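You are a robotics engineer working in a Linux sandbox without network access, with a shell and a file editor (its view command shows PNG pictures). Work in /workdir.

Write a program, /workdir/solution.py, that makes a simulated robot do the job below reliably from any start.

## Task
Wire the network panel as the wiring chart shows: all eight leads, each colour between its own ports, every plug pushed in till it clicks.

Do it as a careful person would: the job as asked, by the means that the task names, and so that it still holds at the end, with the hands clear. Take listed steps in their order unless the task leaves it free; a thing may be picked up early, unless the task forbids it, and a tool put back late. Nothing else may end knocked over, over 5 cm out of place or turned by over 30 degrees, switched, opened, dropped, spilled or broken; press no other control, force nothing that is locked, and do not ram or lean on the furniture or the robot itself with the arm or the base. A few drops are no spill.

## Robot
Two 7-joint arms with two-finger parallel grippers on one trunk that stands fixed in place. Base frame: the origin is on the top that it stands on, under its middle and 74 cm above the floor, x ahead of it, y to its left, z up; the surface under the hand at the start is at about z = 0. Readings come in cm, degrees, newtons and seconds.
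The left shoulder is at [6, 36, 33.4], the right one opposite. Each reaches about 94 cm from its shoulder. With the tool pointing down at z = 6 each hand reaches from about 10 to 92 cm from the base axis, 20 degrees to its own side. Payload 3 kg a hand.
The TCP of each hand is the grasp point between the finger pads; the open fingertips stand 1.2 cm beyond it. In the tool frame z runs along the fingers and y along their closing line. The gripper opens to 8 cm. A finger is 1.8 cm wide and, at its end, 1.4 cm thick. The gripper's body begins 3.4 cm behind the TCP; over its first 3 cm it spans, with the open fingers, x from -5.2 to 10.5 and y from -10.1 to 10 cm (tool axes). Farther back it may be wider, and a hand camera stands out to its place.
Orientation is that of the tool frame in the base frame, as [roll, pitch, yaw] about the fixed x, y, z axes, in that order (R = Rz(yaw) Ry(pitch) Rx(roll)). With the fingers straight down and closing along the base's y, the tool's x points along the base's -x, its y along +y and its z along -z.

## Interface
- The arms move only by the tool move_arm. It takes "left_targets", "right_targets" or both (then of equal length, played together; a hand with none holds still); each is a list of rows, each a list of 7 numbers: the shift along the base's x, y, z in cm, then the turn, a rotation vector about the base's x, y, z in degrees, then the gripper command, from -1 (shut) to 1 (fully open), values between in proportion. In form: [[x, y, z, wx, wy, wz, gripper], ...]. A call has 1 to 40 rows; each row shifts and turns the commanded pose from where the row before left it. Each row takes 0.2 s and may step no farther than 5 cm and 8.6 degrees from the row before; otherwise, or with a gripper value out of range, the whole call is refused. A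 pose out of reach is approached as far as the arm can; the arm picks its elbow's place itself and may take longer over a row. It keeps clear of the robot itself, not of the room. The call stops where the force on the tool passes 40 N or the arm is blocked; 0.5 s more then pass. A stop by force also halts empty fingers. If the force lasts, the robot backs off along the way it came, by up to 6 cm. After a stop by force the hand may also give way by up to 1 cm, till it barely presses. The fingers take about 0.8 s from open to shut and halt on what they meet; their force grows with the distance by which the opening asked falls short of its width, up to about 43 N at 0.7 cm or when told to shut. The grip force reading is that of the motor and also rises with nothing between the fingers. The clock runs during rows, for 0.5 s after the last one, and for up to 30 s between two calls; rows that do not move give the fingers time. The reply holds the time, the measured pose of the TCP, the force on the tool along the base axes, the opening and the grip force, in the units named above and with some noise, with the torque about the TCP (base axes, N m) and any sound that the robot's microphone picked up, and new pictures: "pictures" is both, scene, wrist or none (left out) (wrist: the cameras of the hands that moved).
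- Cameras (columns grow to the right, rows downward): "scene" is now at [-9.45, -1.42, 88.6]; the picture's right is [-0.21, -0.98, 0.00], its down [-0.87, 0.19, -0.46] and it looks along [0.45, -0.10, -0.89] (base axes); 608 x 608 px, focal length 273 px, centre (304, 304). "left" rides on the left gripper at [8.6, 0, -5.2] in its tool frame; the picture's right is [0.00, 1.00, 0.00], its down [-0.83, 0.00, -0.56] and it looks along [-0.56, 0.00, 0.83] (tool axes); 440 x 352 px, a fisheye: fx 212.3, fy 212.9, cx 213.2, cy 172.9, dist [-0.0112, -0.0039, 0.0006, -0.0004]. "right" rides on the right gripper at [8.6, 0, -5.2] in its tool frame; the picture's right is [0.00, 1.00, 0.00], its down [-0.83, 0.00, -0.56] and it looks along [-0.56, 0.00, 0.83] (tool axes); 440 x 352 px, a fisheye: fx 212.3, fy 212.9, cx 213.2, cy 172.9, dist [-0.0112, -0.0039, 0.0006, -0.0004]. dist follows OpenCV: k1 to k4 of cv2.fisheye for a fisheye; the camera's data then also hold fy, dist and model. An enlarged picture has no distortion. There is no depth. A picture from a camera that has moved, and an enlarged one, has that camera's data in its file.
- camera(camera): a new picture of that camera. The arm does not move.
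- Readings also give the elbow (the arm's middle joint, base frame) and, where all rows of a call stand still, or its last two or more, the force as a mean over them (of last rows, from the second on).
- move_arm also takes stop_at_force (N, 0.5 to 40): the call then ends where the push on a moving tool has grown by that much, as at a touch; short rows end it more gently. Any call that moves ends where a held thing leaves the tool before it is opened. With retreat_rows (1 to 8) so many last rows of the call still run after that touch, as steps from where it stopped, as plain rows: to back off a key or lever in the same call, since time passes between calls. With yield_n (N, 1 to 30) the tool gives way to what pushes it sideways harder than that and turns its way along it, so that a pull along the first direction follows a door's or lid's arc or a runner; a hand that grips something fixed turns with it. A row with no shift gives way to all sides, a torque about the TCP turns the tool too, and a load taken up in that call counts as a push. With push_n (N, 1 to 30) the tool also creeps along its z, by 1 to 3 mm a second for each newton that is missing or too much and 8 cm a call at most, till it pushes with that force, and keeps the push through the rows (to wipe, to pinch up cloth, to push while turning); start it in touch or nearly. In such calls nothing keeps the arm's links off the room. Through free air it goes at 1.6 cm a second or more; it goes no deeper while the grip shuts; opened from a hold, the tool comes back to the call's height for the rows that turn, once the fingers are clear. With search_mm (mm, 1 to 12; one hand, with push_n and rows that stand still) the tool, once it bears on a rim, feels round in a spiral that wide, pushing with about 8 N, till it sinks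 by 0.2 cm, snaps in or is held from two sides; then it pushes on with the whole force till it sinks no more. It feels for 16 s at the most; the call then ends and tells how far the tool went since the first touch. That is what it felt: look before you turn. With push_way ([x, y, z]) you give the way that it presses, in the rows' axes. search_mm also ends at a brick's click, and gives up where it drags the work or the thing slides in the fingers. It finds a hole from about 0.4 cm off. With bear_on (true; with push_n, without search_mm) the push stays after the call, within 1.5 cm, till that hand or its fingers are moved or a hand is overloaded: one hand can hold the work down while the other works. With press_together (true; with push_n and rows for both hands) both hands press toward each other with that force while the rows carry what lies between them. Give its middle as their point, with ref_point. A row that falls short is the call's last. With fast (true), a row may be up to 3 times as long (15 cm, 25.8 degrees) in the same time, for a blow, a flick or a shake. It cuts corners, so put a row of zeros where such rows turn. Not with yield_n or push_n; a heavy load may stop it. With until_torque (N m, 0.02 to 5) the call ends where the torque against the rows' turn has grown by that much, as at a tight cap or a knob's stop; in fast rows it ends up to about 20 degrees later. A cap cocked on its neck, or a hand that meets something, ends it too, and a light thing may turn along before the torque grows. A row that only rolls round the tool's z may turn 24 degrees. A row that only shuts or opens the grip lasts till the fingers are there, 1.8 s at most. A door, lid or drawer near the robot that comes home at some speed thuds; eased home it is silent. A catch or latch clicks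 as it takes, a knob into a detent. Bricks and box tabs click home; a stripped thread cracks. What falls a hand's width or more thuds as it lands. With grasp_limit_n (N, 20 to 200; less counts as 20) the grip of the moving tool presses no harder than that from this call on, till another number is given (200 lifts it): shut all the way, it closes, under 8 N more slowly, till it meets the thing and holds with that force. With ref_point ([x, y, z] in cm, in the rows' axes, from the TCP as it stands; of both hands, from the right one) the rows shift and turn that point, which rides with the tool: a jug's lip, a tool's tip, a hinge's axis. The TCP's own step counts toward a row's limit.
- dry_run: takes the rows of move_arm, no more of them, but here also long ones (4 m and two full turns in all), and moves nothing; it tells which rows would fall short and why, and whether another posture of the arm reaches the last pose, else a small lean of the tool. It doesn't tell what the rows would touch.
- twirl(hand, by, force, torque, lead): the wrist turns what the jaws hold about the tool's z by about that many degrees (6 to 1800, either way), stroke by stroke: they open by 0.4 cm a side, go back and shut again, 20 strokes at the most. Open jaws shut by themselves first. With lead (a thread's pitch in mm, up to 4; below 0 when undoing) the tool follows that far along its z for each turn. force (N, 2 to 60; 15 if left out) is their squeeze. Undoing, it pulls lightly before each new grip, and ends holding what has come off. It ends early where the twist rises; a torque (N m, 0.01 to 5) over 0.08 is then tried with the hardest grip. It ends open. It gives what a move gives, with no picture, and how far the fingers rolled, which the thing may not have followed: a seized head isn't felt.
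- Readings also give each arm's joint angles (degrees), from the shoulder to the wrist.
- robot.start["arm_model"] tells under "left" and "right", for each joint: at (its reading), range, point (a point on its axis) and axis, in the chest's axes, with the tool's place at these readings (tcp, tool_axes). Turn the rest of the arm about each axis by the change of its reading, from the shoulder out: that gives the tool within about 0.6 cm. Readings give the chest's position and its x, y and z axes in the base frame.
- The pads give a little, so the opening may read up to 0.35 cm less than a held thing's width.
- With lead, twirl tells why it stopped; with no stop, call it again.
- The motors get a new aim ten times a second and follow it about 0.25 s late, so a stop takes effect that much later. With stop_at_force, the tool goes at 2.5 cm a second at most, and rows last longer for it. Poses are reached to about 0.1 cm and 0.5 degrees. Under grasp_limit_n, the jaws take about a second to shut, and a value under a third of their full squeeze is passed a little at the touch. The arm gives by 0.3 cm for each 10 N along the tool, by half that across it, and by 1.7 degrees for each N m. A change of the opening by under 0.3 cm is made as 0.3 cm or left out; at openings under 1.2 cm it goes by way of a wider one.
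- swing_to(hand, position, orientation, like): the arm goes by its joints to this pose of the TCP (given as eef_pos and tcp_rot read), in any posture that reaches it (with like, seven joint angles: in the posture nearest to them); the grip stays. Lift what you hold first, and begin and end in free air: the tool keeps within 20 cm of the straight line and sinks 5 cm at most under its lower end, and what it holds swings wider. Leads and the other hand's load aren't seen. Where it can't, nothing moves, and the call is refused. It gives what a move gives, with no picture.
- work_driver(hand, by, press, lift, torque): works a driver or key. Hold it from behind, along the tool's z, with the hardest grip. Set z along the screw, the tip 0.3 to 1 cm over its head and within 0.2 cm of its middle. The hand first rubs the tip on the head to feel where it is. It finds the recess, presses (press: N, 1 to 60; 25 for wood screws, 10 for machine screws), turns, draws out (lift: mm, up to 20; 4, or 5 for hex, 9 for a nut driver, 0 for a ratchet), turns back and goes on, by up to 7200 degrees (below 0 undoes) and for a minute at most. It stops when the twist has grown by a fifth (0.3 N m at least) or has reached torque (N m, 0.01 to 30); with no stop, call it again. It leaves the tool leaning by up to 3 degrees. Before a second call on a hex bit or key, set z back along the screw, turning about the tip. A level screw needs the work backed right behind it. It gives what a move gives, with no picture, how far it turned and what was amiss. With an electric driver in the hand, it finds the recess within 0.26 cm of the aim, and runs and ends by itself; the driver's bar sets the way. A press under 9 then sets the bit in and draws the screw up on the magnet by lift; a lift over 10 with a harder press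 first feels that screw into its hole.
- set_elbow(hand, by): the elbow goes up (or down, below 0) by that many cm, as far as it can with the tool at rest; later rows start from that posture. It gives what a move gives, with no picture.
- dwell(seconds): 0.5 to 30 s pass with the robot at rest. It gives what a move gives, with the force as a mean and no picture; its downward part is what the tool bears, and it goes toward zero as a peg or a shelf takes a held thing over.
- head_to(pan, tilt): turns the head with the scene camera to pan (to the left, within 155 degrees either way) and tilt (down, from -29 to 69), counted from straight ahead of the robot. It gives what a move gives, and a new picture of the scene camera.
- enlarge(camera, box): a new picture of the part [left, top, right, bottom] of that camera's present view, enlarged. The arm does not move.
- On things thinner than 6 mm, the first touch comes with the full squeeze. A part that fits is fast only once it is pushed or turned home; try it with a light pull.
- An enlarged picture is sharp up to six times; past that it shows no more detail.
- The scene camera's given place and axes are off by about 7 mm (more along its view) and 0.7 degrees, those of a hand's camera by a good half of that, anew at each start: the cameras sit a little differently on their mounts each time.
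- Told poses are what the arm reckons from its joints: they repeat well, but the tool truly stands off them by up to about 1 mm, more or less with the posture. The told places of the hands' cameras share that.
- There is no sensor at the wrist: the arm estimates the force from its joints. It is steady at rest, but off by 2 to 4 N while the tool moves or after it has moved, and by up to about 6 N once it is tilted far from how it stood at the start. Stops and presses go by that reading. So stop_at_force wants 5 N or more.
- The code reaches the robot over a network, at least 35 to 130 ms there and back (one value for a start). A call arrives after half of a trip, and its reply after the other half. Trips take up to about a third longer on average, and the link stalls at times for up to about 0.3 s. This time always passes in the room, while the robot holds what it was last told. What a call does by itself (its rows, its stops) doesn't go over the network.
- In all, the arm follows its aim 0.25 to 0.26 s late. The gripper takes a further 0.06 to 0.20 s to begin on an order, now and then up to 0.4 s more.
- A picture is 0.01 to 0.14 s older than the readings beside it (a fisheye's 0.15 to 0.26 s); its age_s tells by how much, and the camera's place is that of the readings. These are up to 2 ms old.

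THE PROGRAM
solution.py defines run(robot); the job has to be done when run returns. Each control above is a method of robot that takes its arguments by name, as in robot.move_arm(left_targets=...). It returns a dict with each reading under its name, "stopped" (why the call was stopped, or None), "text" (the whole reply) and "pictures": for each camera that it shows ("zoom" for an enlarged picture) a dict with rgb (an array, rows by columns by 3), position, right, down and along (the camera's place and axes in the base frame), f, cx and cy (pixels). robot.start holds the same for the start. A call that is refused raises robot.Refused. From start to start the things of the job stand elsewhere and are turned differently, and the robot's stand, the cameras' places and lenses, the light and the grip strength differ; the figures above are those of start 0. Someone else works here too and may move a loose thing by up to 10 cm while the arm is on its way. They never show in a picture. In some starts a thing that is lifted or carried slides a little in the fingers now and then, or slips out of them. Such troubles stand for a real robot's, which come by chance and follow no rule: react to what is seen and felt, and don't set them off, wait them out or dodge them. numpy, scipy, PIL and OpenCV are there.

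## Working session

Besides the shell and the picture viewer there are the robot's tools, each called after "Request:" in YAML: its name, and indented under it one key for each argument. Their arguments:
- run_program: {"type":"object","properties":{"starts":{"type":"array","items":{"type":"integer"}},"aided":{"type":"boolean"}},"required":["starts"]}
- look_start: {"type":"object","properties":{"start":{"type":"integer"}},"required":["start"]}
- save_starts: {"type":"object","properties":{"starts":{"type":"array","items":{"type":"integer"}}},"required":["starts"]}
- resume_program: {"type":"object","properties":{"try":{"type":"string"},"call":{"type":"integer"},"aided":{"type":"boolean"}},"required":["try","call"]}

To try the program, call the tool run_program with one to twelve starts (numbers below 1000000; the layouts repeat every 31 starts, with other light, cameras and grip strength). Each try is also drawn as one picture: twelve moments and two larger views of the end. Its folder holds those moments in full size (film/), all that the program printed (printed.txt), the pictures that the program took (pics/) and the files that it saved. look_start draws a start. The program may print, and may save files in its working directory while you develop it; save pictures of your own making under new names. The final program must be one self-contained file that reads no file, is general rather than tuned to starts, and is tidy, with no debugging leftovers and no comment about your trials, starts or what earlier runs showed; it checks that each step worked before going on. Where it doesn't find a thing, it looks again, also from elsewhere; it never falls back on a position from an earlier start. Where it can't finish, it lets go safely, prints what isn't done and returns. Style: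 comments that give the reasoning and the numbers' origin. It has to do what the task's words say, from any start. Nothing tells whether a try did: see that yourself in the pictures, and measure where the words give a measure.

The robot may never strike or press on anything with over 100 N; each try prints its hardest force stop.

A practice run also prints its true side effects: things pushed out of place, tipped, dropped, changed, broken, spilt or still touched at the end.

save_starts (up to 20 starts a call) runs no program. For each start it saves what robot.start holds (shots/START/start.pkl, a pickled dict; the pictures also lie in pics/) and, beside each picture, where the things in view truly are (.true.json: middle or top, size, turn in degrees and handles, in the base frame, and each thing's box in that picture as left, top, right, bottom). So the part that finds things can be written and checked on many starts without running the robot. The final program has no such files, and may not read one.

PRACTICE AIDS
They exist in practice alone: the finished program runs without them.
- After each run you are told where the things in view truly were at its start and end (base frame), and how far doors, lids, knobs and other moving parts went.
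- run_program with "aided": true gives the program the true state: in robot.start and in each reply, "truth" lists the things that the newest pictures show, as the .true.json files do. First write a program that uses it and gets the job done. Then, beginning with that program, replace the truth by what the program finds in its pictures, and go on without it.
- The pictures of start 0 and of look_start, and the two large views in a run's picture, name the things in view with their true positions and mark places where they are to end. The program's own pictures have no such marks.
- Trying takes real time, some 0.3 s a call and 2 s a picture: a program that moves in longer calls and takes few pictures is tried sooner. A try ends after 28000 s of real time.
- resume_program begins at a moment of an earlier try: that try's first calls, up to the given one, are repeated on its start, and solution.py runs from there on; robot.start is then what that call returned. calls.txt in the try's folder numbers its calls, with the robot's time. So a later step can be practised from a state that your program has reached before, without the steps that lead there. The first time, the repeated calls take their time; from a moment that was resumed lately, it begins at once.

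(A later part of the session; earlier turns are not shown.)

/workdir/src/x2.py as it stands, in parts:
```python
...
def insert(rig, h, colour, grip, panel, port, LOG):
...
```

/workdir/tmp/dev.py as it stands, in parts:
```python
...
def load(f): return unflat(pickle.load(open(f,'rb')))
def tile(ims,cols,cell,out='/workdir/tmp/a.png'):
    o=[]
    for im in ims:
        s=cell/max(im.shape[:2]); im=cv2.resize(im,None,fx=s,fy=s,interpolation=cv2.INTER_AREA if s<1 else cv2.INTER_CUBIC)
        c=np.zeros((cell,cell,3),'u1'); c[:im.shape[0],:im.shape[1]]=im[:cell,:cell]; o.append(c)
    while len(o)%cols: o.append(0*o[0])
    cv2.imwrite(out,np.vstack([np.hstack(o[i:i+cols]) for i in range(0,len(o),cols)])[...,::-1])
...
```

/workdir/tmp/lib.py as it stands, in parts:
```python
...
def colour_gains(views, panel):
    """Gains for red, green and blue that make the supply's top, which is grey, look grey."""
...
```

```bash
cd /workdir && cat src/e_job.py
```

```text
# ---------------------------------------------------------------- the hand's shape, and how it holds a plug

# The chart, in the order of work. At a front port the hand's camera comes down on
# the rear port behind it, so each front port is filled before the one behind.
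CHART = [("white", "THERMOSTAT USB", "ROUTER USB"), ("green", "ROUTER LAN 2", "LOCK HUB LAN"),
         ("yellow", "MODEM LAN", "ROUTER WAN"), ("blue", "ROUTER LAN 1", "DOORBELL LAN"),
         ("black", "SUPPLY B", "ROUTER POWER"), ("black", "SUPPLY C", "LOCK HUB POWER"),
         ("black", "SUPPLY A", "MODEM POWER"), ("black", "SUPPLY D", "DOORBELL POWER")]

# Points on the hand behind its fingers, in the tool frame: the body's edges, the camera, the block opposite.
HAND_POINTS = np.array(
    [(sign * x, y, z) for x, z in ((1.3, -3.4), (2, -4.5), (2.9, -10.5)) for sign in (1, -1) for y in range(-10, 11)]
    + [(x, y, z) for x, z in ((9.15, -4.85), (7.3, -6.1), (10.8, -6.8), (-5.2, -4.4)) for y in (-1.2, 0, 1.2)])

# A plug's frame in the tool frame. At 33 degrees to the fingers the cord misses the palm and the
# camera stays 1 cm above the panel; 2.05 cm behind the front face the fingertips stay 0.5 cm above it.
GRIP = Pose(np.zeros(3), turn([0, 33, 0])) @ Pose([-0.25, 0, 2.05], np.eye(3))
PARK = {h: Pose([46, 52 * SIDE[h], 32], tool_frame(90 * SIDE[h])) for h in HANDS}  # out of the scene camera's way
MOST_TROUBLES = 6
TRAVEL = 30  # above this height the fingers clear the chart, whose top is at 26.5


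def backed(pose, distance):
    return pose.shifted(-distance * pose.R[:, 2])


def raised(pose, height):
    return pose.shifted(max(height - pose.p[2], 0) * UP)


def halfway(hand, a, b):
    """A pose between two others that leads the wrist round the way its last joint allows."""
    s, middle = SIDE[hand], (a.p + b.p) / 2

    def bearing(point):  # from the shoulder
        return heading_of(point - [6, 36 * s, 0])
    # That joint turns the camera outward from the arm's bearing by 135 degrees, give or take 164.
    twists = [wrap(s * (heading_of(np.cross(UP, pose.R[:, 1])) - bearing(pose.p)) - 135) + 135 for pose in (a, b)]
    return Pose(middle, tool_frame(bearing(middle) + s * np.mean(twists)))


def gripped_width(kind):
    return PLUGS[kind][0][1] - 0.08  # the pads give a little


class Trouble(Exception):
    """A step did not work; what to do next follows from what the hands still hold."""


class Hold:
    """A plug in a hand: its kind, its frame in the tool frame (None as picked off the table), the fingers' opening."""

    def __init__(self, kind, grip, width):
        self.kind, self.grip, self.width = kind, grip, width
        self.fit_to_plug = grip is not None


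# ---------------------------------------------------------------- the job

class Wiring:
    """Wires one lead after the other.

    A plug lying on the table can only be gripped from above, which is of no use for plugging
    it in. So one hand lifts the lead, the other takes the plug that then hangs down, and the
    first lets go and takes its own plug as that hangs in turn. Each then plugs in its end."""

    def __init__(self, robot):
        self.rig = Rig(robot)
        self.panel = {}  # the panel's frame as each hand measures it
        self.holds, self.seated = {}, set()

    def go(self, paths, step=4.5, gently=False):
        if not self.rig.move(paths, step, gently):
            raise Trouble(self.rig.reply["stopped"] or "a hand fell short of its aim")

    def park(self, hands):
        """Backs empty hands off whatever they were at and takes them out of the way."""
        rig, paths = self.rig, {}
        for hand in hands:
            if not rig.is_at(hand, PARK[hand]):
                clear = backed(rig.pose(hand), 9 if rig.pose(hand).p[2] < TRAVEL else 0)
                above = raised(clear, TRAVEL)
                paths[hand] = [clear, above, halfway(hand, above, PARK[hand]), PARK[hand]]
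        if paths:
            rig.move(paths)
        for hand in hands:
            rig.restore_posture(hand, PARK[hand])

    # ------------------------------------------------------------ getting to know the place

    def survey(self):
        """Finds panel and chart, and calibrates the three cameras on the panel's ports."""
        rig = self.rig
        self.park(HANDS)
        for _ in range(3):
            scene = rig.look("scene", [35, 0, 0], 55)
            rough = find_panel(scene)
            if rough is not None and all(self.calibrate(hand, rough) for hand in HANDS):
                break
        else:
            raise Trouble("the panel was not found")
        panel = self.panel["left"]
        rig.gains["scene"] = rig.gains["scene"] * colour_gains([scene], rough)
        scene.camera = panel @ rough.inverse() @ scene.camera
        error = scene.told.inverse() @ scene.camera
        rig.camera_error["scene"] = np.append(error.p, turn_between(np.eye(3), error.R))
        self.table = panel.p[2] - TOP
        found = find_chart(scene, panel)
        if found is None:
            raise Trouble("the chart was not found")
        self.chart, self.chart_half_width = found
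        # Leads change hands left of the panel, where one that falls lands on the table. The
        # right arm reaches up to y = 29 there, and the hands' bodies stand out 10 cm toward the chart.
        y = min(panel.p[1] + 30, 29)
        self.stage = np.array([min(44, self.chart.outward([-3, self.chart_half_width, 0])[0]), y, 0])

    def calibrate(self, hand, rough):
        rig, s, views = self.rig, SIDE[hand], []
        # Headings and leans far apart tell the camera's error from the panel's place.
        for heading, lean, u, v, distance in [(150, -15, 8, 0, 25), (90, -5, 6, 8, 22), (0, 15, 6, 9, 21),
                                              (0, -22, 6, 0, 26), (0, 15, 6, -9, 21)]:
            point = rough.outward([u, s * v, 0])
            rig.move({hand: [rig.aimed_at(hand, point, distance, rough.R @ tool_frame(s * heading, lean))]})
            views.append(rig.look(hand, point, 13))
        self.park([hand])
        error, panel, agreeing = adjust(views, rough)
        if agreeing < 25:  # the five views show about 55
            return False
        rig.camera_error[hand], self.panel[hand] = error, panel
        rig.gains[hand] = rig.gains[hand] * colour_gains(views, panel)
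        return True

    def ground(self, points, margin):
        """The height of the table, panel, plugged-in plugs or chart under these points, or within `margin` of them."""
        u, v, _ = np.moveaxis(self.panel["left"].inward(points), -1, 0)
        height = np.where((abs(u - 4.5) < 10 + margin) & (abs(v) < 19 + margin), TOP, 0)
        for name in self.seated:
            near = np.hypot(u - PORTS[name][0], v - PORTS[name][1]) < 0.75 + margin
            height = np.where(near, TOP + BODY_LENGTH + BOOT_LENGTH, height)
        behind, across, _ = np.moveaxis(self.chart.inward(points), -1, 0)
        slope = np.tan(np.radians(60))  # the chart's
        return np.maximum(height, np.where(abs(across) < self.chart_half_width + margin, (behind + margin) * slope, 0))

    def is_clear(self, tool, margin):
        points = tool.outward(HAND_POINTS)
        return (points[:, 2] > self.ground(points, margin) + 0.3).all()

    # ------------------------------------------------------------ picking a lead off the table

    def spots(self, view, kind, middle, half, per_cm):
        """Plugs of the lead's colour (with no kind: stretches of its cord) on the free table around a point."""
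        frame = Pose([*middle[:2], self.table + (0.6 if kind else 0.25)], np.eye(3))
        grid = level_grid(frame, (-half, half), (-half, half), per_cm)
        # A place counts where neither it nor the line of sight to it meets the panel or the chart.
        toward = (view.camera.p - grid) / (view.camera.p[2] - grid[..., 2:])
        free = np.all([self.ground(grid + height * toward, 0.5) <= height for height in (0, 2.5, 6, 12, 24)], axis=0)
        return lying_spots(view, self.colour, kind, grid, free & view.holds(view.project(grid), 8))

    def way_to(self, spot, kind):
        """A hand that can grip from above at this spot, and its pose there; or None."""
        # On a plug the fingertips stay 0.45 cm over the table, above any cord that lies beside it.
        tool = Pose([*spot.p[:2], self.table + (1.65 if kind else 1.25)], tool_frame(heading_of(spot.R[:, 0])))
        if any(np.linalg.norm(spot.p - place) < 1.5 for place in self.failed) or not self.is_clear(tool, 1.0):
            return None
        for hand in sorted(HANDS, key=lambda h: -SIDE[h] * (spot.p[1] - self.panel[h].p[1])):
            above = raised(tool, TRAVEL)
            if self.rig.reaches({hand: [halfway(hand, self.rig.aim[hand], above), above, tool]}):
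                return hand, tool
        return None

    def grip_lying(self, hand, tool, kind):
        """Looks again from close by, where a lead that was moved meanwhile is missed, and grips."""
        rig = self.rig
        self.failed.append(tool.p * [1, 1, 0.3])  # until it has worked
        rig.opening[hand] = 2.7 if kind else 1.8
        above = raised(tool, TRAVEL)
        self.go({hand: [halfway(hand, rig.aim[hand], above), above, raised(tool, 10)]})
        view = rig.look(hand, tool.p - UP, 6)
        found = [(score - 0.03 * np.linalg.norm(spot.p - tool.p), spot)
                 for score, spot in self.spots(view, kind, tool.p, 5, 10) if score > 0.5]
        if not found:
            raise Trouble("it does not lie where it seemed to")
        spot = max(found, key=lambda f: f[0])[1]
        was = heading_of(np.cross(UP, tool.R[:, 1]))
        heading = was + wrap(heading_of(spot.R[:, 0]) - was, 360 if kind else 180)
        closer = Pose([*spot.p[:2], tool.p[2]], tool_frame(heading))
        if abs(heading - was) > 60 or not self.is_clear(closer, 0.5):
            raise Trouble("there is no room to grip it")
        self.go({hand: [raised(closer, 9), raised(closer, 4.2)]})
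        rig.move({hand: [closer]}, step=1.5, stop_at_force=10)
        if rig.pose(hand).p[2] > closer.p[2] + 0.45:
            raise Trouble("the fingers came down on something")
        return rig.grip(hand, 0)

    def pick(self):
        """Grips a plug of the lead. Where none can be gripped, lays the lead out anew by its cord."""
        rig, kind = self.rig, KIND[self.colour]
        self.park(HANDS)
        middles = [self.panel["left"].outward([0, 31 * side, -TOP]) * [0, 1, 1] + [42, 0, 0] for side in (1, -1)]
        views = [(rig.look("scene", middle, 34), middle) for middle in middles]
        plugs = [found for view, middle in views for found in self.spots(view, kind, middle, 32, 6)]
        least = max([0.5] + [0.8 * score for score, _ in plugs])
        plugs = sorted((spot for score, spot in plugs if score >= least), key=lambda spot: -spot.p[0])
        for spot in plugs:
            way = self.way_to(spot, kind)
            if way:
                width = self.grip_lying(*way, kind)
                held = min((k for k in PLUGS if k.startswith(kind)), key=lambda k: abs(gripped_width(k) - width))
                if abs(gripped_width(held) - width) > 0.2:
                    raise Trouble(f"the fingers closed to {width} cm")
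                self.holds[way[0]] = Hold(held, None, width)
                self.failed.clear()
                return

        def merit(found):  # a clear stretch close to a plug is surest to belong to the loose lead
            return found[0] - 0.03 * min([15] + [abs(np.linalg.norm(found[1].p - plug.p) - 7) for plug in plugs])
        cords = [found for view, middle in views for found in self.spots(view, None, middle, 32, 6)]
        for _, spot in sorted(cords, key=merit, reverse=True)[:12]:
            for either_way in (spot, spot.nudged([0, 0, 0, 0, 0, 180])):
                way = self.way_to(either_way, None)
                if way:
                    width = self.grip_lying(*way, None)
                    if not 0.15 < width < 0.65:
                        raise Trouble(f"the fingers closed to {width} cm")
                    return self.lay_out(way[0])
        self.failed.clear()
        raise Trouble("no part of the lead lies where it can be gripped")

    def lay_out(self, hand):
        """Lays the held lead down beside the panel, moving ahead as it sinks so that the cord trails behind."""
        rig, s = self.rig, SIDE[hand]
        self.layings += 1
        y = self.panel[hand].p[1] + s * (35 + 5 * (self.layings % 3))
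        start, end = (Pose([x, y, z], tool_frame(20 * s)) for x, z in ((34, TRAVEL), (54, self.table + 3.6)))
        lifted = raised(rig.pose(hand), TRAVEL + 6)
        self.go({hand: [lifted, halfway(hand, lifted, start), start]}, gently=True)
        self.go({hand: [end]}, step=2.5)
        self.holds.pop(hand, None)
        rig.grip(hand, 3)
        self.failed.clear()

    # ------------------------------------------------------------ changing hands

    def staged(self, hand, outward, height, lean):
        """A pose at the stage, that far out on the hand's own side, with its camera facing outward."""
        return Pose(self.stage + [0, SIDE[hand] * outward, height], tool_frame(90 * SIDE[hand], lean))

    def dangling(self, hand):
        """The pose from which the lead's free plug hangs over the stage, its front face 13 cm up."""
        return self.staged(hand, 6.5, 37, 15) if self.holds[hand].grip is None else self.staged(hand, 5.5, 34, -15)

    def dangle(self, holder):
        """Lets the lead hang over the stage, and brings the other hand near."""
        rig, hand = self.rig, OTHER[holder]
        now, goal, ready = rig.pose(holder), self.dangling(holder), self.staged(hand, 16, 30, 5)
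        rig.opening[hand] = 8
        if np.linalg.norm(now.p - goal.p) > 15:
            # Drawn back as it rises, the lead peels off the table instead of dragging across the others.
            lifted = raised(now, 42).shifted(-8 * np.cross(UP, now.R[:, 1]) * (self.holds[holder].grip is None))
            self.go({holder: [raised(now, 8), raised(now, 8), lifted]}, gently=True)
            self.go({holder: [halfway(holder, lifted, raised(goal, 42)), goal],
                     hand: [halfway(hand, rig.aim[hand], ready), ready]}, gently=True)
        elif not rig.is_at(holder, goal):
            self.go({holder: [now, goal], hand: [halfway(hand, rig.aim[hand], ready), ready]}, gently=True)
        elif np.linalg.norm(rig.pose(hand).p - ready.p) > 15:
            self.go({hand: [halfway(hand, rig.aim[hand], ready), ready]})

    def see_hanging(self, hand):
        """The hanging plug's frame, and the views that show it. Two views agree only once it has stopped swinging."""
        rig, s, kind = self.rig, SIDE[hand], KIND[self.colour]
        expected = Pose(self.stage + 13 * UP, tool_frame(90 * s))
        stations = [rig.aimed_at(hand, expected.p + 2 * UP, distance, tool_frame(90 * s + swing, lean))
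                    for swing, lean, distance in ((18, 5, 27), (-18, 15, 24))]  # any closer, the hand meets the cord
        sights, last = [], None
        for look in range(6):
            self.go({hand: [stations[look % 2]]})
            sights = sights[-1:] + [Sight(rig.look(hand, expected.p + 2 * UP, 7.5), self.colour, kind)]
            if look == 0:
                continue
            located, score = locate_plug(sights, expected, (5, 5, 4))
            fits = [fit_plug(sights, located.nudged([0, 0, 0, 0, 0, twist]), [1, 1, 1, 15, 15, 30])
                    for twist in ((0,) if kind == "power" else (0, -30, 30, -60, 60, 90))]
            plug, quality = max(fits, key=lambda fit: fit[1])
            # A plug at rest fits to 0.6 or more, a swinging one to about 0.35; against a poor background it fits less.
            steady = last is not None and np.linalg.norm(plug.p - last.p) < 0.25
            if score > 0.4 and quality > (0.3 if steady else 0.58):
                return plug, sights
            last = plug
        raise Trouble("no plug was seen hanging still")

    def facing(self, hand, plug):
        """The plug's frame as this hand is to hold it, of those that its shape allows the one that faces the hand most."""
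        kind, z = self.seats[hand][0], plug.R[:, 2]
        y = unit(np.cross(z, [0, SIDE[hand], 0]))
        if kind != "power":  # a round plug has no twist; a flat one is the same after half a turn
            across = plug.R[:, 0 if kind == "lan across" else 1]
            y = across if across @ y > 0 else -across
        return Pose(plug.p, np.column_stack([np.cross(y, z), y, z]))

    def take_hanging(self, hand):
        """Lets the other hand dangle the lead over the stage, and grips the plug that hangs down."""
        rig, holder, kind = self.rig, OTHER[hand], self.seats[hand][0]
        self.dangle(holder)
        seen, sights = self.see_hanging(hand)
        plug = self.facing(hand, seen)
        side = cord_side(sights, plug)
        # Where the plug's faces are turned too far, the holder turns the lead about the plug, by preference
        # toward the front. The hands would meet at that if they did not lean away from each other.
        twist = wrap(heading_of(plug.R[:, 0]) - 90 * SIDE[hand], 180)
        by = 0 if abs(twist) < 25 else wrap(20 * SIDE[holder] - twist, 180) - 20 * SIDE[holder]
        turns = [Pose(plug.p, about_z(a)) @ Pose(-plug.p, np.eye(3)) for a in np.linspace(0, by, 8)]
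        circle = [t @ rig.aim[holder] for t in turns]
        plug = self.facing(hand, turns[-1] @ seen)
        if abs(by) > 45:
            side = 1 if plug.inward(circle[-1].p)[1] > 0 else -1
        # The block behind the fingers would push the cord, and with it the plug, ahead of it. Rolled by
        # 16 degrees and coming in 2.2 cm to one side, it passes beside the cord; the pads then right the plug.
        pivot = Pose([0, 0, -1.75], np.eye(3))
        tool = plug @ pivot.nudged([0, 0, 0, -16 * side, 0, 0]) @ pivot.inverse() @ GRIP.inverse()
        aside = tool.shifted(-2.2 * side * plug.R[:, 1])
        self.go({hand: [aside.shifted(6 * plug.R[:, 0])]})
        if by:
            self.go({holder: circle + circle[-1:] * 6}, step=1, gently=True)
        self.go({hand: [aside, tool, tool]}, step=1.7)
        width = self.shut_on_plug(hand)
        if abs(width - gripped_width(kind)) > 0.12:
            rig.grip(hand, 8)
            self.go({hand: [aside, aside.shifted(6 * plug.R[:, 0]), self.staged(hand, 16, 22, 25)]}, step=3)
            raise Trouble(f"the fingers closed to {width} cm")
        self.holds[hand] = Hold(kind, GRIP, width)
        self.go({hand: [tool.shifted(2 * UP), self.staged(hand, 7, 26, 20)],
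                 holder: [circle[0].shifted([0, SIDE[holder], -2]), self.staged(holder, 7, 26, 20)]})

    def shut_on_plug(self, hand):
        return self.rig.grip(hand, 0)

    def hand_over(self, hand):
        """Leaves the lead to the other hand, letting go where the plug has hardly any way to fall."""
        holder = OTHER[hand]
        self.go({hand: [raised(self.rig.pose(hand), 24), self.staged(hand, 7, 26, 20), self.staged(hand, 5, 18, 15)],
                 holder: [raised(self.rig.pose(holder), 24), self.staged(holder, 7, 26, 20), self.dangling(holder)]})
        del self.holds[hand]
        self.rig.grip(hand, 8)
        self.go({hand: [self.staged(hand, 13, 22, 15)]})

    # ------------------------------------------------------------ plugging in

    def choose_seat(self, hand, port):
        """How the hand is to hold its plug, and the plug's frame when home. Close to the chart the hand turns outward."""
        kind, s = PORTS[port][2], SIDE[hand]
        ways = {"usb": [(kind, 0)], "lan": [(kind, 0), ("lan across", 90 * s)], "power": [(kind, 0), (kind, 55 * s)]}
        seats = [(k, port_frame(self.panel[hand], port) @ Pose(np.zeros(3), tool_frame(heading)))
                 for k, heading in ways[kind][:2 if PORTS[port][0] else 1]]
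        return next((seat for seat in seats if self.is_clear(seat[1] @ GRIP.inverse(), 1.0)), seats[-1])

    def over_port(self, hand, height, tilt=0):
        """The hand's pose that has its plug's tip that high over the port, tilted about the tip."""
        kind, seat = self.seats[hand]
        tip = Pose([0, 0, PLUGS[kind][1][2]], np.eye(3))
        return seat.nudged([0, 0, -height, 0, tilt, 0]) @ tip.inverse() @ self.holds[hand].grip.inverse()

    def depth(self, hand):
        return self.over_port(hand, 0).p[2] - self.rig.pose(hand).p[2]

    def carry_to_port(self, hand):
        """Takes the hand over its port. The other, with the lead's other end, waits 15 cm off on its own side."""
        rig, other, panel = self.rig, OTHER[hand], self.panel[hand]
        hover = self.over_port(hand, 4)
        for u, v, heading in ((0, 15, 90), (6, 14.5, 90), (0, 16, 45), (6, 15, 45)):
            wait = Pose(hover.p + panel.R @ [u, v * SIDE[other], 3], panel.R @ tool_frame(heading * SIDE[other], 20))
            high = Pose(hover.p + 13 * UP, tool_frame(90 * SIDE[hand], 20))
            paths = {hand: [high, hover.shifted(7 * UP), hover], other: [wait.shifted(10 * UP), wait.shifted(5 * UP), wait]}
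            if rig.reaches(paths):
                break
        self.go(paths)

    def check_grip(self, hand):
        """Measures how the plug sits in the fingers, where it may have slid."""
        hold, tool = self.holds[hand], self.rig.pose(hand)
        plug = tool @ hold.grip
        sight = Sight(self.rig.look(hand, plug.outward([0, 0, -1.1]), 3.2), self.colour, hold.kind)
        # The pads leave it free to slide and turn in their own plane only.
        fits = [fit_plug([sight], plug.nudged([0, 0, slid, 0, 0, 0]), [0.15, 0.04, 0.5, 0.3, 1.0, 0.3])
                for slid in (0, -0.6, 0.6)]
        plug, quality = max(fits, key=lambda fit: fit[1])
        if quality > 0.25:
            seen = tool.inverse() @ plug
            hold.grip = Pose(seen.p * [1, 0, 1], turn([0, turn_between(np.eye(3), seen.R)[1], 0]))
        # The fingertips and the camera have to stay above the panel till the plug is home.
        lowest = hold.grip.inward([(-0.9, 0, 1.2), (0.9, 0, 1.2), (9.15, 0, -4.85)])[:, 2].max()
        if lowest > -0.1:
            hold.fit_to_plug = False
            raise Trouble("the plug sits too deep in the fingers")

    def plug_in(self, hand):
        rig = self.rig
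        self.check_grip(hand)
        length = PLUGS[self.holds[hand].kind][1][2]
        # A plug jams when it leans by over 2 degrees, and its lean in the fingers is what the camera sees least well.
        for tilt in (0, 3, -3, 6, -6):
            self.go({hand: [self.over_port(hand, 1.2, tilt), self.over_port(hand, 0.25, tilt)]}, step=1.5)
            rig.sounds.clear()
            rig.press(hand, -UP, 20, 8, yield_n=3)  # yielding, the tip follows the port's chamfer
            if not rig.heard("snap") and self.depth(hand) < 0.4:
                rig.press(hand, -UP, 20, 4, search_mm=4)
            if not rig.heard("snap") and self.depth(hand) > 0.2:
                rig.press(hand, -UP, 28, 8, yield_n=3)
            if rig.heard("snap") and self.depth(hand) > length - 0.4:
                self.seated.add(self.ports[hand])
                return self.let_go(hand)
            self.go({hand: [rig.pose(hand).shifted((max(self.depth(hand), 0) + 1.2) * UP)]}, step=1)
        self.holds[hand].fit_to_plug = False
        raise Trouble(f"the plug did not click into {self.ports[hand]}")

    def let_go(self, hand):
        self.rig.grip(hand, self.holds.pop(hand).width + 0.7)  # the next plug may stand 3.4 cm away
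        self.park([hand])

    def unplug(self, hand):
        """Takes the plugged-in end out again, so that the lead can hang and its other end be gripped anew."""
        rig, (kind, seat) = self.rig, self.seats[hand]
        tool = seat @ GRIP.inverse()
        self.park(HANDS)
        rig.opening[hand] = gripped_width(kind) + 0.9
        above = raised(backed(tool, 9), TRAVEL)
        self.go({hand: [halfway(hand, PARK[hand], above), above, backed(tool, 9), backed(tool, 3)]})
        self.go({hand: [tool]}, step=1)
        width = rig.grip(hand, 0)
        self.seated.discard(self.ports[hand])
        if abs(width - gripped_width(kind)) > 0.2:
            raise Trouble(f"there is no plug in {self.ports[hand]}")
        self.holds[hand] = Hold(kind, GRIP, width)
        self.go({hand: [tool.shifted(3 * UP)]}, step=0.7)

    # ------------------------------------------------------------ one lead, and all

    def next_step(self):
        to_plug = [hand for hand in HANDS if self.ports[hand] not in self.seated]
        unfit = [hand for hand, hold in self.holds.items() if not hold.fit_to_plug]
        if len(to_plug) == 1:
            hand = to_plug[0]
            if hand in unfit:
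                self.let_go(hand)
            elif hand in self.holds:
                self.go({hand: [self.over_port(hand, 4)]}, step=3)
                self.plug_in(hand)
            else:
                self.unplug(OTHER[hand])
        elif len(self.holds) == 2 and unfit:
            self.hand_over(unfit[0])
        elif len(self.holds) == 2:
            # Front ports come first, and of two in a row the outer: there the arm has least room to wait.
            hand = min(HANDS, key=lambda h: (PORTS[self.ports[h]][0], -abs(PORTS[self.ports[h]][1])))
            self.carry_to_port(hand)
            self.plug_in(hand)
        elif self.holds:
            self.take_hanging(OTHER[next(iter(self.holds))])
        else:
            self.pick()

    def recover(self):
        """After trouble: forgets plugs that have slipped out, and clears away the hands that hold none."""
        rig = self.rig
        self.holds = {h: hold for h, hold in self.holds.items() if abs(rig.width(h) - hold.width) < 0.3}
        empty = [hand for hand in HANDS if hand not in self.holds]
        for hand in empty:
            if rig.opening[hand] == 0:
                rig.grip(hand, rig.width(hand) + 1.3)
        self.park(empty)

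    def put_down(self):
        """Empties the hands without letting the lead fall."""
        if self.seated.intersection(self.ports.values()):
            for hand in list(self.holds):
                self.let_go(hand)
        if len(self.holds) == 2:
            self.hand_over(min(HANDS, key=lambda h: self.holds[h].fit_to_plug))
        for hand in list(self.holds):
            self.park([OTHER[hand]])
            self.lay_out(hand)

    def wire(self, colour, *ports):
        self.colour, self.failed, self.layings = colour, [], 0
        self.ports = dict(zip(HANDS, sorted(ports, key=lambda name: -PORTS[name][1])))
        self.seats = {hand: self.choose_seat(hand, self.ports[hand]) for hand in HANDS}
        troubles = in_a_row = 0
        while not self.seated.issuperset(ports) and troubles < MOST_TROUBLES:
            try:
                if in_a_row >= 3 and self.holds:  # what failed so often is better begun afresh
                    self.put_down()
                else:
                    self.next_step()
                in_a_row = 0
            except Trouble as trouble:
                print(f"{colour} lead: {trouble}")
                troubles, in_a_row = troubles + 1, in_a_row + 1
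                self.recover()
        if not self.seated.issuperset(ports):
            raise Trouble(f"the {colour} lead could not be plugged in")


def run(robot):
    job = Wiring(robot)
    try:
        job.survey()
        for lead in CHART:
            job.wire(*lead)
    except Trouble as trouble:
        print(trouble)
    missing = [name for name in PORTS if name not in job.seated]
    print("not plugged in: " + ", ".join(missing) if missing else "all eight leads are plugged in")
```

```bash
cd /workdir && cat src/x9.py tmp/dev.py tmp/t12.py tmp/t13.py tmp/t14.py src/x6.py; ls runs; ls runs/020_start31
```

```text
# ======== development only
import pickle, time, traceback, sys
LOG = []
def flat(o):
    if isinstance(o, (View, Pose)): return {'_': type(o).__name__, **{k: flat(v) for k, v in o.__dict__.items()}}
    if isinstance(o, dict): return {k: flat(v) for k, v in o.items()}
    if isinstance(o, (list, tuple)): return [flat(v) for v in o]
    return o
def dgrip(g):
    t = g.inward([0,0,0]); return f"a{np.degrees(np.arctan2(g.R[0,2], g.R[2,2])):.1f} tcp{t.round(2)}"
def descr(p):
    z=p.R[:,2]; return f"{p.p.round(1)} ax{np.degrees(z[:2]).round(0)} hd{heading_of(p.R[:,0]):.0f}"
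JOB = []
def P(*a): print(f"[{JOB[0].rig.reply['clock']:.0f}s c{JOB[0].rig.n}]", *a)
_call = Rig.call
def call(self, control, **a):
    self.n = getattr(self, 'n', 0) + 1; t = time.time(); r = _call(self, control, **a)
    self.spent = getattr(self, 'spent', {}); self.spent[control] = round(self.spent.get(control, 0) + time.time() - t)
    if control == 'swing_to': P('swing', a['hand'])
    for l in r['text'].splitlines():
        if l.startswith('heard') and 'snap' not in l: P(l)
    if r['stopped'] and 'sank' not in r['stopped']: P('STOP', r['stopped'][:110])
    return r
Rig.call = call
_reaches = Rig.reaches
def reaches(self, paths):
    self.n += 1; ok = _reaches(self, paths)
    if not ok: P('no reach', {h: p[-1].p.round(0).tolist() for h, p in paths.items()})
    return ok
Rig.reaches = reaches
_move = Rig.move
def move(self, paths, *a, **k):
    ok = _move(self, paths, *a, **k)
    if not ok:
        P('  text:', ' | '.join(l for l in self.reply['text'].splitlines() if not l.startswith(('left_', 'right_', 'clock', 'chest', 'head')))[:420])
        for h, p in paths.items(): P('short', h, p[-1].p.round(1), (self.pose(h).p - p[-1].p).round(1), turn_between(p[-1].R, self.pose(h).R).round(0), self.reply[h+'_joint angles'])
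    return ok
Rig.move = move
_look = Rig.look
def look(self, name, point, radius):
    v = _look(self, name, point, radius); j = JOB[0]
    LOG.append(dict(tag=sys._getframe(1).f_code.co_name, name=name, view=v, point=np.array(point), n=self.n, colour=getattr(j, 'colour', None),
                    tool=self.pose(name) if name != 'scene' else None, truth=self.reply.get('truth'), fits=[]))
    return v
Rig.look = look
_fit = fit_plug
def fit_plug(sights, guess, *a, **k):
    r = _fit(sights, guess, *a, **k); LOG[-1]['fits'].append((sights[0].kind, guess, *r)); return r
_press = Rig.press
def press(self, hand, way, force, rows, **o):
    _press(self, hand, way, force, rows, **o); j = JOB[0]
    e = j.seats[hand][1].inverse() @ self.pose(hand) @ j.holds[hand].grip
    P('   press', force, 'search' if 'search_mm' in o else '', 'off', e.p[:2].round(2), 'depth', round(j.depth(hand), 2), turn_between(np.eye(3), e.R).round(1), 'SNAP' if self.heard('snap') else '')
Rig.press = press
def wrapm(name, after):
    f = getattr(Wiring, name)
    def g(self, *a, **k):
        r = f(self, *a, **k); after(self, r, *a); return r
    setattr(Wiring, name, g)
wrapm('calibrate', lambda s, r, h, _: P('calib', h, r, s.rig.camera_error[h].round(2), s.panel[h].p.round(2) if r else '', s.rig.gains[h].round(2), s.rig.reply[h+'_joint angles']))
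wrapm('survey', lambda s, r: P('chart', s.panel['left'].inward(s.chart.p).round(1), round(heading_of(s.panel['left'].R[:,0]),1), round(heading_of(s.chart.R[:,0]),1), round(s.chart_half_width,1), 'stage', s.stage.round(1)))
wrapm('choose_seat', lambda s, r, h, p: P('==', p, h, r[0], round(heading_of(r[1].R[:,0]))))
def sp(s, r, v, kind, *a): LOG[-1].setdefault('spots', []).append((kind, r))
wrapm('spots', sp)
wrapm('grip_lying', lambda s, r, h, t, k: P(' gripped', h, k, s.rig.pose(h).p.round(1), 'moved', (s.rig.pose(h).p - t.p).round(1), r, [round(a, 2) for a, _ in LOG[-1]['spots'][0][1][:3]]))
def hang(s, r, h):
    qs = []
    for e in LOG[::-1]:
        if e['tag'] != 'see_hanging' or not e['fits']: break
        qs.insert(0, round(max(f[3] for f in e['fits']), 2))
    P(' hang', h, descr(r[0].shifted(-s.stage)), qs, [round(f[3], 2) for f in LOG[-1]['fits']])
wrapm('see_hanging', hang)
_side = cord_side
def cord_side(sights, plug):
    r = _side(sights, plug); LOG[-1]['side'] = r; return r
wrapm('check_grip', lambda s, r, h: P('  grip', h, dgrip(s.holds[h].grip), [round(f[3], 2) for f in LOG[-1]['fits']]))
wrapm('lay_out', lambda s, r, h: P(' laid out'))
wrapm('unplug', lambda s, r, h: P(' unplugged'))
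def shut(self, hand):
    rig = self.rig; T = rig.pose(hand); side = LOG[-1].get('side')
    if EXTRA: rig.look(hand, (T @ GRIP).outward([0,0,-1.1]), 4)
    w = rig.grip(hand, 0); P('  shut', w, 'side', side); return w
Wiring.shut_on_plug = shut
def done(s, r, *a):
    if EXTRA: s.rig.look('scene', s.panel['left'].outward([5, 0, 2]), 24)
wrapm('wire', done)
_init = Wiring.__init__
def init(self, robot): JOB.append(self); _init(self, robot); self.rig.n = 0
Wiring.__init__ = init
EXTRA = True
_run = run
def run(robot):
    t = time.time()
    try: _run(robot)
    except Exception: traceback.print_exc(file=sys.stdout)
    finally:
        j = JOB[0]; P('wall', round(time.time() - t), j.rig.spent)
        j.rig.look('scene', j.panel['left'].outward([5, 0, 2]), 24)
        st = {k: v for k, v in j.__dict__.items() if k in ('panel', 'chart', 'chart_half_width', 'stage', 'table')}
        st.update(camera_error=j.rig.camera_error, gains=j.rig.gains, posture=j.rig.posture)
        pickle.dump(flat(dict(log=LOG, state=st)), open('log.pkl', 'wb'))
import sys, pickle, glob, importlib, numpy as np, cv2
sys.path.insert(0,'/workdir')
import types
S=types.ModuleType('S'); src=''.join(open(f).read() for f in sorted(glob.glob('/workdir/src/[a-w]_*.py'))); open('/workdir/tmp/lib.py','w').write(src)
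sys.path.insert(0,'/workdir/tmp'); import lib as S
from lib import *
def unflat(o):
    if isinstance(o,dict):
        d={k:unflat(v) for k,v in o.items() if k!='_'}
        if '_' in o:
            c=getattr(S,o['_']); x=c.__new__(c); x.__dict__.update(d); return x
        return d
    if isinstance(o,list): return [unflat(v) for v in o]
    return o
def load(f): return unflat(pickle.load(open(f,'rb')))
def tile(ims,cols,cell,out='/workdir/tmp/a.png'):
    o=[]
    for im in ims:
        s=cell/max(im.shape[:2]); im=cv2.resize(im,None,fx=s,fy=s,interpolation=cv2.INTER_AREA if s<1 else cv2.INTER_CUBIC)
        c=np.zeros((cell,cell,3),'u1'); c[:im.shape[0],:im.shape[1]]=im[:cell,:cell]; o.append(c)
    while len(o)%cols: o.append(0*o[0])
    cv2.imwrite(out,np.vstack([np.hstack(o[i:i+cols]) for i in range(0,len(o),cols)])[...,::-1])
def draw(view,kind,plug,half=3.2,size=330,src=None):
    c=view.project(plug.outward([0,0,-1.1])); k=view.f/np.linalg.norm(plug.p-view.camera.p); s=size/(2*half*k)
    M=np.array([[s,0,size/2-s*c[0]],[0,s,size/2-s*c[1]]]); im=cv2.warpAffine(view.rgb if src is None else src,M,(size,size),flags=cv2.INTER_CUBIC)
    p,n,t=outline(view,kind,plug)
    for q in view.project(plug.outward(p))@M[:,:2].T+M[:,2]: cv2.circle(im,(int(round(q[0])),int(round(q[1]))),0,(255,0,255),2)
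    return im
def descr(p):
    z=p.R[:,2]; return f"{p.p.round(2)} axis {np.degrees(z[:2]).round(1)} twist {wrap(heading_of(p.R[:,1]),180):.1f}"
import sys; sys.path.insert(0,'/workdir/tmp')
from dev import *
# usage: run tags(comma) from to cols cell
L=load(f'/workdir/runs/{sys.argv[1]}/log.pkl')['log']; tags=sys.argv[2].split(','); a,b=int(sys.argv[3]),int(sys.argv[4]); ims=[]
for e in L:
    if a<=e['n']<=b and (e['tag'] in tags or tags==['all']):
        v=e['view']; im=v.rgb.copy()
        if e['fits']:
            k,g,p,q=max(e['fits'],key=lambda f:f[3])
            for c in v.project(p.outward(outline(v,k,p)[0])): cv2.circle(im,(int(c[0]),int(c[1])),1,(255,0,255),-1)
        for kind,sp in e.get('spots',[]):
            for sc,s in sp[:8]:
                c,d=v.project(np.array([s.p,s.outward([2,0,0])])).astype(int); col=(255,0,255) if kind else (0,255,255)
                cv2.arrowedLine(im,tuple(map(int,c)),tuple(map(int,d)),col,2); cv2.putText(im,f"{sc:.2f}",(int(c[0])+6,int(c[1])),0,.6,col,2)
        cv2.putText(im,f"c{e['n']} {e['tag']} {e['name']}",(3,28),0,im.shape[0]/650,(255,255,0),2); ims.append(im)
print(len(ims)); tile(ims,int(sys.argv[5]),int(sys.argv[6]),out='/workdir/tmp/'+(sys.argv[7] if len(sys.argv)>7 else 'a')+'.png')
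import sys,re; sys.path.insert(0,'/workdir/tmp')
from dev import *
import pickle,glob
D=[]
for r in sorted(glob.glob('/workdir/runs/*_start*')):
    if int(r.split('/')[-1][:3])<18: continue
    try: L=load(r+'/log.pkl')['log']
    except Exception as e: continue
    T=open(r+'/printed.txt').read().splitlines()
    for e in L:
        if e['tag']!='check_grip': continue
        i=[k for k,l in enumerate(T) if f" c{e['n']}]" in l and ' grip ' in l]
        if not i: continue
        i=i[0]; m=re.search(r'a([\d.-]+) tcp\[\s*(\S+)\s+(\S+)\s+(\S+?)\s*\]',T[i]); ps=[]
        for l in T[i+1:]:
            if ' press ' not in l: break
            ps.append(l)
        if not ps: continue
        o=re.search(r'off \[\s*(\S+)\s+(\S+?)\s*\] depth (\S+)',ps[-1])
        D.append(dict(run=r.split('/')[-1],n=e['n'],view=e['view'],tool=e['tool'],colour=e['colour'],kind=e['fits'][0][0],hand=e['name'],x=float(m[2]),z=float(m[4]),a=float(m[1]),
            off=(float(o[1]),float(o[2])),depth=float(o[3]),snap='SNAP' in ps[-1],search=any('search' in l for l in ps),q=max(f[3] for f in e['fits'])))
pickle.dump(D,open('/workdir/tmp/inhand.pkl','wb')); print(len(D))
import sys; sys.path.insert(0,'/workdir/tmp')
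from dev import *
import pickle,time
D=pickle.load(open('/workdir/tmp/inhand.pkl','rb'))
def held(view,tool,kind,colour):
    plug=tool@GRIP
    tone=np.sqrt(cv2.GaussianBlur(view.rgb.astype(np.float32),(0,0),0.9)/255)
    gx,gy=(cv2.Sobel(tone,cv2.CV_32F,*d,ksize=3)/8 for d in((1,0),(0,1)))
    pts,nor,tip=outline(view,kind,plug)
    def score(X):  # X: n x 4 (x,y,z,tilt)
        a=np.radians(X[:,3:4]); c,s=np.cos(a),np.sin(a); z0=pts[:,2]+1.3
        P=np.stack([c*pts[:,0]+s*z0+X[:,0:1],pts[:,1]+X[:,1:2]+0*c,-s*pts[:,0]+c*z0-1.3+X[:,2:3]],-1)
        W=plug.outward(P); out=[]
        for k in range(0,len(W),20000):
            g=view.sample(gx,W[k:k+20000])*nor[:,0,None]+view.sample(gy,W[k:k+20000])*nor[:,1,None]
            g=np.linalg.norm(g,axis=2); out.append((g/(g+0.015)).mean(1))
        return np.concatenate(out)
    def grid(*ax): return np.stack(np.meshgrid(*ax,indexing='ij'),-1).reshape(-1,4)
    X=grid(np.arange(-1,.61,.1),np.arange(-.09,.1,.03),np.arange(-1,1.01,.04),[0.])
    s=score(X); b=X[s.argmax()]
    for _ in range(2):
        X=b+grid(np.arange(-.12,.121,.03),[-.015,0,.015],np.arange(-.04,.041,.013),np.arange(-4,4.1,1))
        s=score(X); b=X[s.argmax()]
    piv=Pose([0,0,-1.3],np.eye(3))
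    return plug@piv.nudged([*b[:3],0,b[3],0])@piv.inverse(),s.max(),b
if __name__=='__main__':
  ims=[];E=[]
  for d in D:
    t=time.time(); p,q,b=held(d['view'],d['tool'],d['kind'],d['colour']); g=d['tool'].inverse()@p
    tipx=-( (GRIP.inverse()@g).outward([0,0,.5])[0])+.25
    print(d['run'][:11].ljust(11),str(d['n']).rjust(3),d['hand'][0],d['kind'][:7].ljust(7),f"old {d['x']:.2f} true {d['x']+d['off'][0]:.2f}{'s' if d['search'] else ' '}{'' if d['snap'] else 'X'} new {tipx:.2f} tilt {b[3]:+.0f} y {b[1]:+.2f}/{-d['off'][1]:+.2f} h {2.05+b[2]:.2f}/{-d['z']:.2f} q {q:.2f}/{d['q']:.2f}")
    if d['snap']: E.append((d['off'][0],d['x']+d['off'][0]-tipx,d['search']))
    ims.append(draw(d['view'],d['kind'],p,half=2.7,size=250))
  E=np.array(E); print(E[:,:2].mean(0),E[:,:2].std(0),E[E[:,2]==0,:2].std(0),time.time()-t); tile(ims,6,250)
def run(robot):
    j = Wiring(robot); rig = j.rig
    j.park(HANDS)
    scene = rig.look("scene", [35, 0, 0], 55); rough = find_panel(scene)
    for s in (1, -1):
        rig.look('scene', [40, rough.p[1] + 36 * s, 0], 27)
    LOG[-1]['truth0'] = robot.start.get('truth')
    pickle.dump(flat(dict(log=LOG, state=dict(rough=rough))), open('log.pkl', 'wb'))
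002_start1
003_start0
004_start0
005_start0
006_start0
007_start0
008_start0
009_start0
010_start0
011_start13
012_start2
013_start2
014_start2
015_start2
016_start2
017_start2
018_start13
018_start7
019_start3
019_start5
019_start7
020_start31
020_start32
020_start35
020_start36
020_start37
020_start39
020_start40
020_start41
020_start42
020_start43
020_start45
020_start46
calls.txt
film
film.png
log.pkl
pics
printed.txt
solution.py
```

View /workdir/start0/pics/000_scene.png

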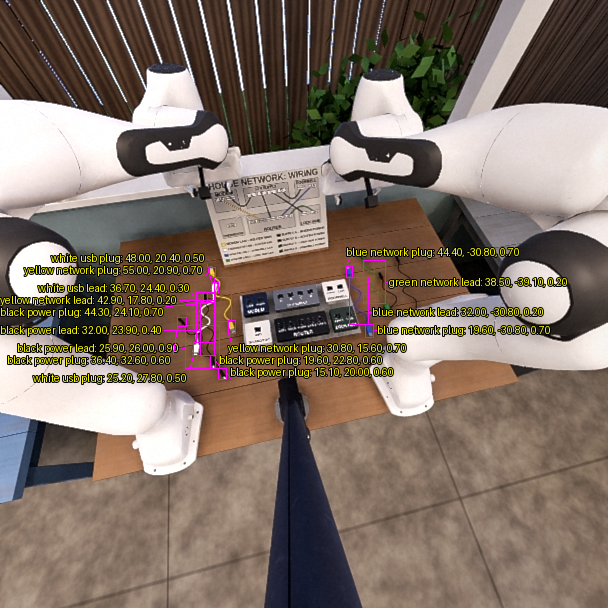

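```bash
cd /workdir && cat > tmp/t15.py <<'E'
import sys; sys.path.insert(0,'/workdir/tmp')
from dev import *
ims=[]
for s in sys.argv[1].split(','):
    d=load(f'/workdir/runs/020_start{s}/log.pkl'); L=d['log']
    g=colour_gains([L[0]['view']],d['state']['rough']); print(s,g.round(2),d['state']['rough'].p.round(1))
    for e in L[1:3]: ims.append(np.uint8(np.minimum(e['view'].rgb*g,255)))
tile(ims,3,600)
print(L[2]['truth0'][:3])
E
python tmp/t15.py 31,36,37
```

```text
31 [0.99 1.01 1.  ] [25.2 -9.2  3.4]
36 [1.06 1.02 0.93] [33.2  1.5  3.4]
37 [0.97 1.01 1.03] [32.8 -1.8  3.4]
[{'name': 'yellow network lead', 'centre': [33.0, 19.6, 0.3], 'corners': [[22.8, 18.2, 0.7], [22.8, 18.2, 0.7], [43.0, 20.8, 0.7], [43.0, 20.8, 0.7]], 'top_z': 0.7}, {'name': 'yellow network plug', 'centre': [20.6, 17.9, 0.7], 'size': [1.5, 1.3, 4.8], 'yaw': -83.0, 'tilt': 90, 'foot_top_z': [0.0, 1.3]}, {'name': 'yellow network plug', 'centre': [45.2, 21.1, 0.7], 'size': [1.5, 1.3, 4.8], 'yaw': -83.0, 'tilt': 90, 'foot_top_z': [0.0, 1.3]}]
```

View /workdir/tmp/a.png

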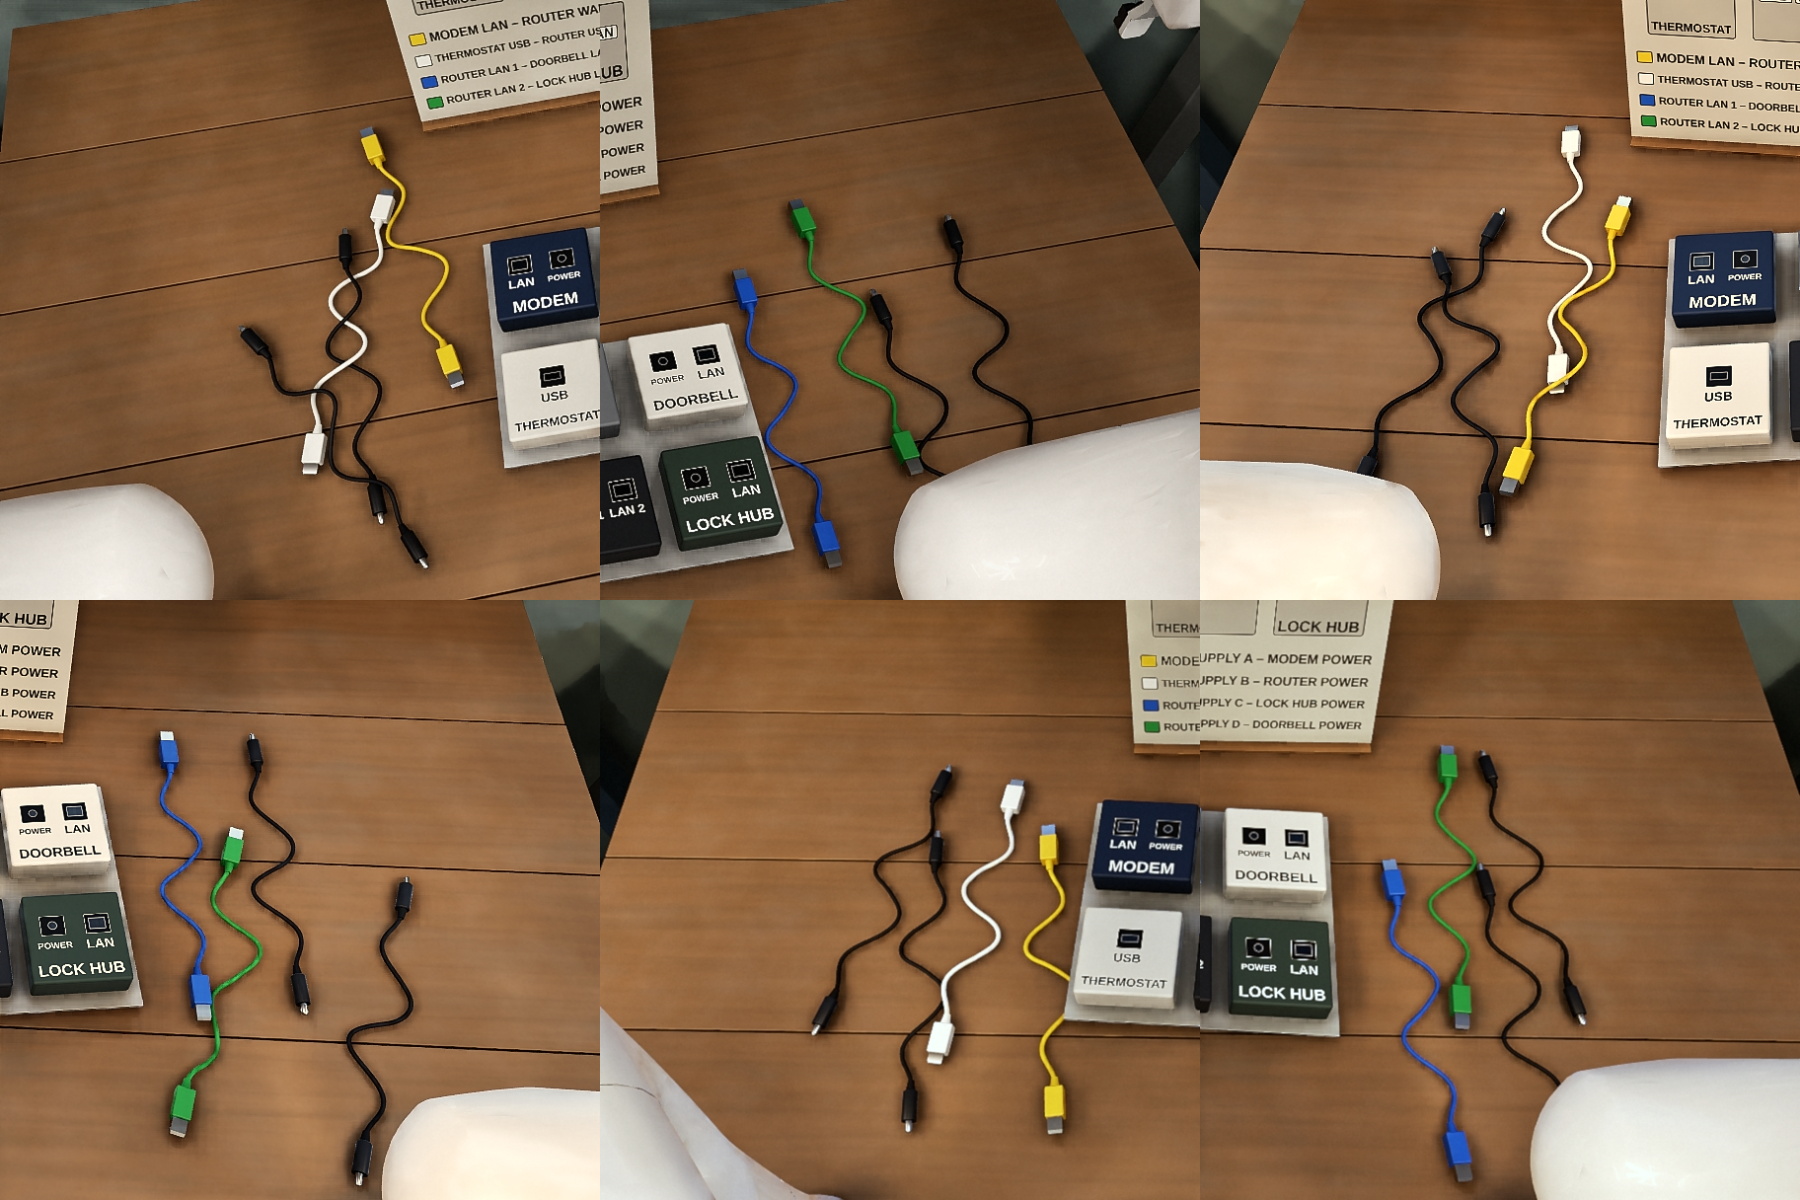

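```bash
cd /workdir && cat > tmp/t16.py <<'E'
import sys; sys.path.insert(0,'/workdir/tmp')
from dev import *
import pickle
V=[]
for s in (31,36,37,39,40,41,42,43,45,46):
    d=load(f'/workdir/runs/020_start{s}/log.pkl'); L=d['log']
    g=colour_gains([L[0]['view']],d['state']['rough'])
    for e in L[1:3]:
        v=e['view']; v.rgb=np.uint8(np.minimum(v.rgb*g+.5,255)); V.append(dict(s=s,view=v,point=e['point'],panel=d['state']['rough'],truth=L[2]['truth0']))
H=[]
for r in ('018_start13','018_start7','019_start3','019_start5','019_start7'):
    d=load(f'/workdir/runs/{r}/log.pkl')
    for e in d['log']:
        if e['tag']=='grip_lying': H.append(dict(s=r,n=e['n'],view=e['view'],point=e['point'],panel=d['state']['panel']['left'],colour=e['colour'],kind=e['spots'][0][0]))
def ramp(value, low, high): return np.clip((value - low) / (high - low), 0, 1)
def black(rgb):
    r, g, b = cv2.GaussianBlur(rgb.astype(np.float32), (0, 0), 0.8).transpose(2, 0, 1)
    total = r + g + b + 25
    level = total / np.percentile(total, 65)
    return ramp((r-b)/(total+30),0.19,0.09)*ramp(level,1.1,0.8)*ramp((np.maximum(g, b) - r) / total, 0.15, 0.08)
if __name__=='__main__':
    print(len(H),[ (h['s'][-2:],h['n'],h['colour'][:3]) for h in H])
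    ims=[]
    for x in [V[i] for i in (0,6,9,12,15,18)]+[h for h in H if h['colour']=='black'][:6]:
        ims+= [x['view'].rgb, np.uint8(255*np.dstack([black(x['view'].rgb)]*3))]
    tile(ims,6,320)
E
python tmp/t16.py
```

```text
28 [('13', 35, 'whi'), ('13', 84, 'gre'), ('t7', 33, 'whi'), ('t7', 91, 'gre'), ('t7', 151, 'yel'), ('t7', 207, 'blu'), ('t3', 30, 'blu'), ('t3', 80, 'bla'), ('t3', 177, 'bla'), ('t3', 183, 'bla'), ('t5', 31, 'blu'), ('t5', 84, 'bla'), ('t5', 133, 'bla'), ('t5', 192, 'bla'), ('t5', 213, 'bla'), ('t5', 225, 'bla'), ('t5', 235, 'bla'), ('t5', 249, 'bla'), ('t5', 272, 'bla'), ('t5', 293, 'bla'), ('t7', 30, 'blu'), ('t7', 81, 'bla'), ('t7', 146, 'bla'), ('t7', 196, 'bla'), ('t7', 246, 'bla'), ('t7', 301, 'bla'), ('t7', 307, 'bla'), ('t7', 317, 'bla')]
```

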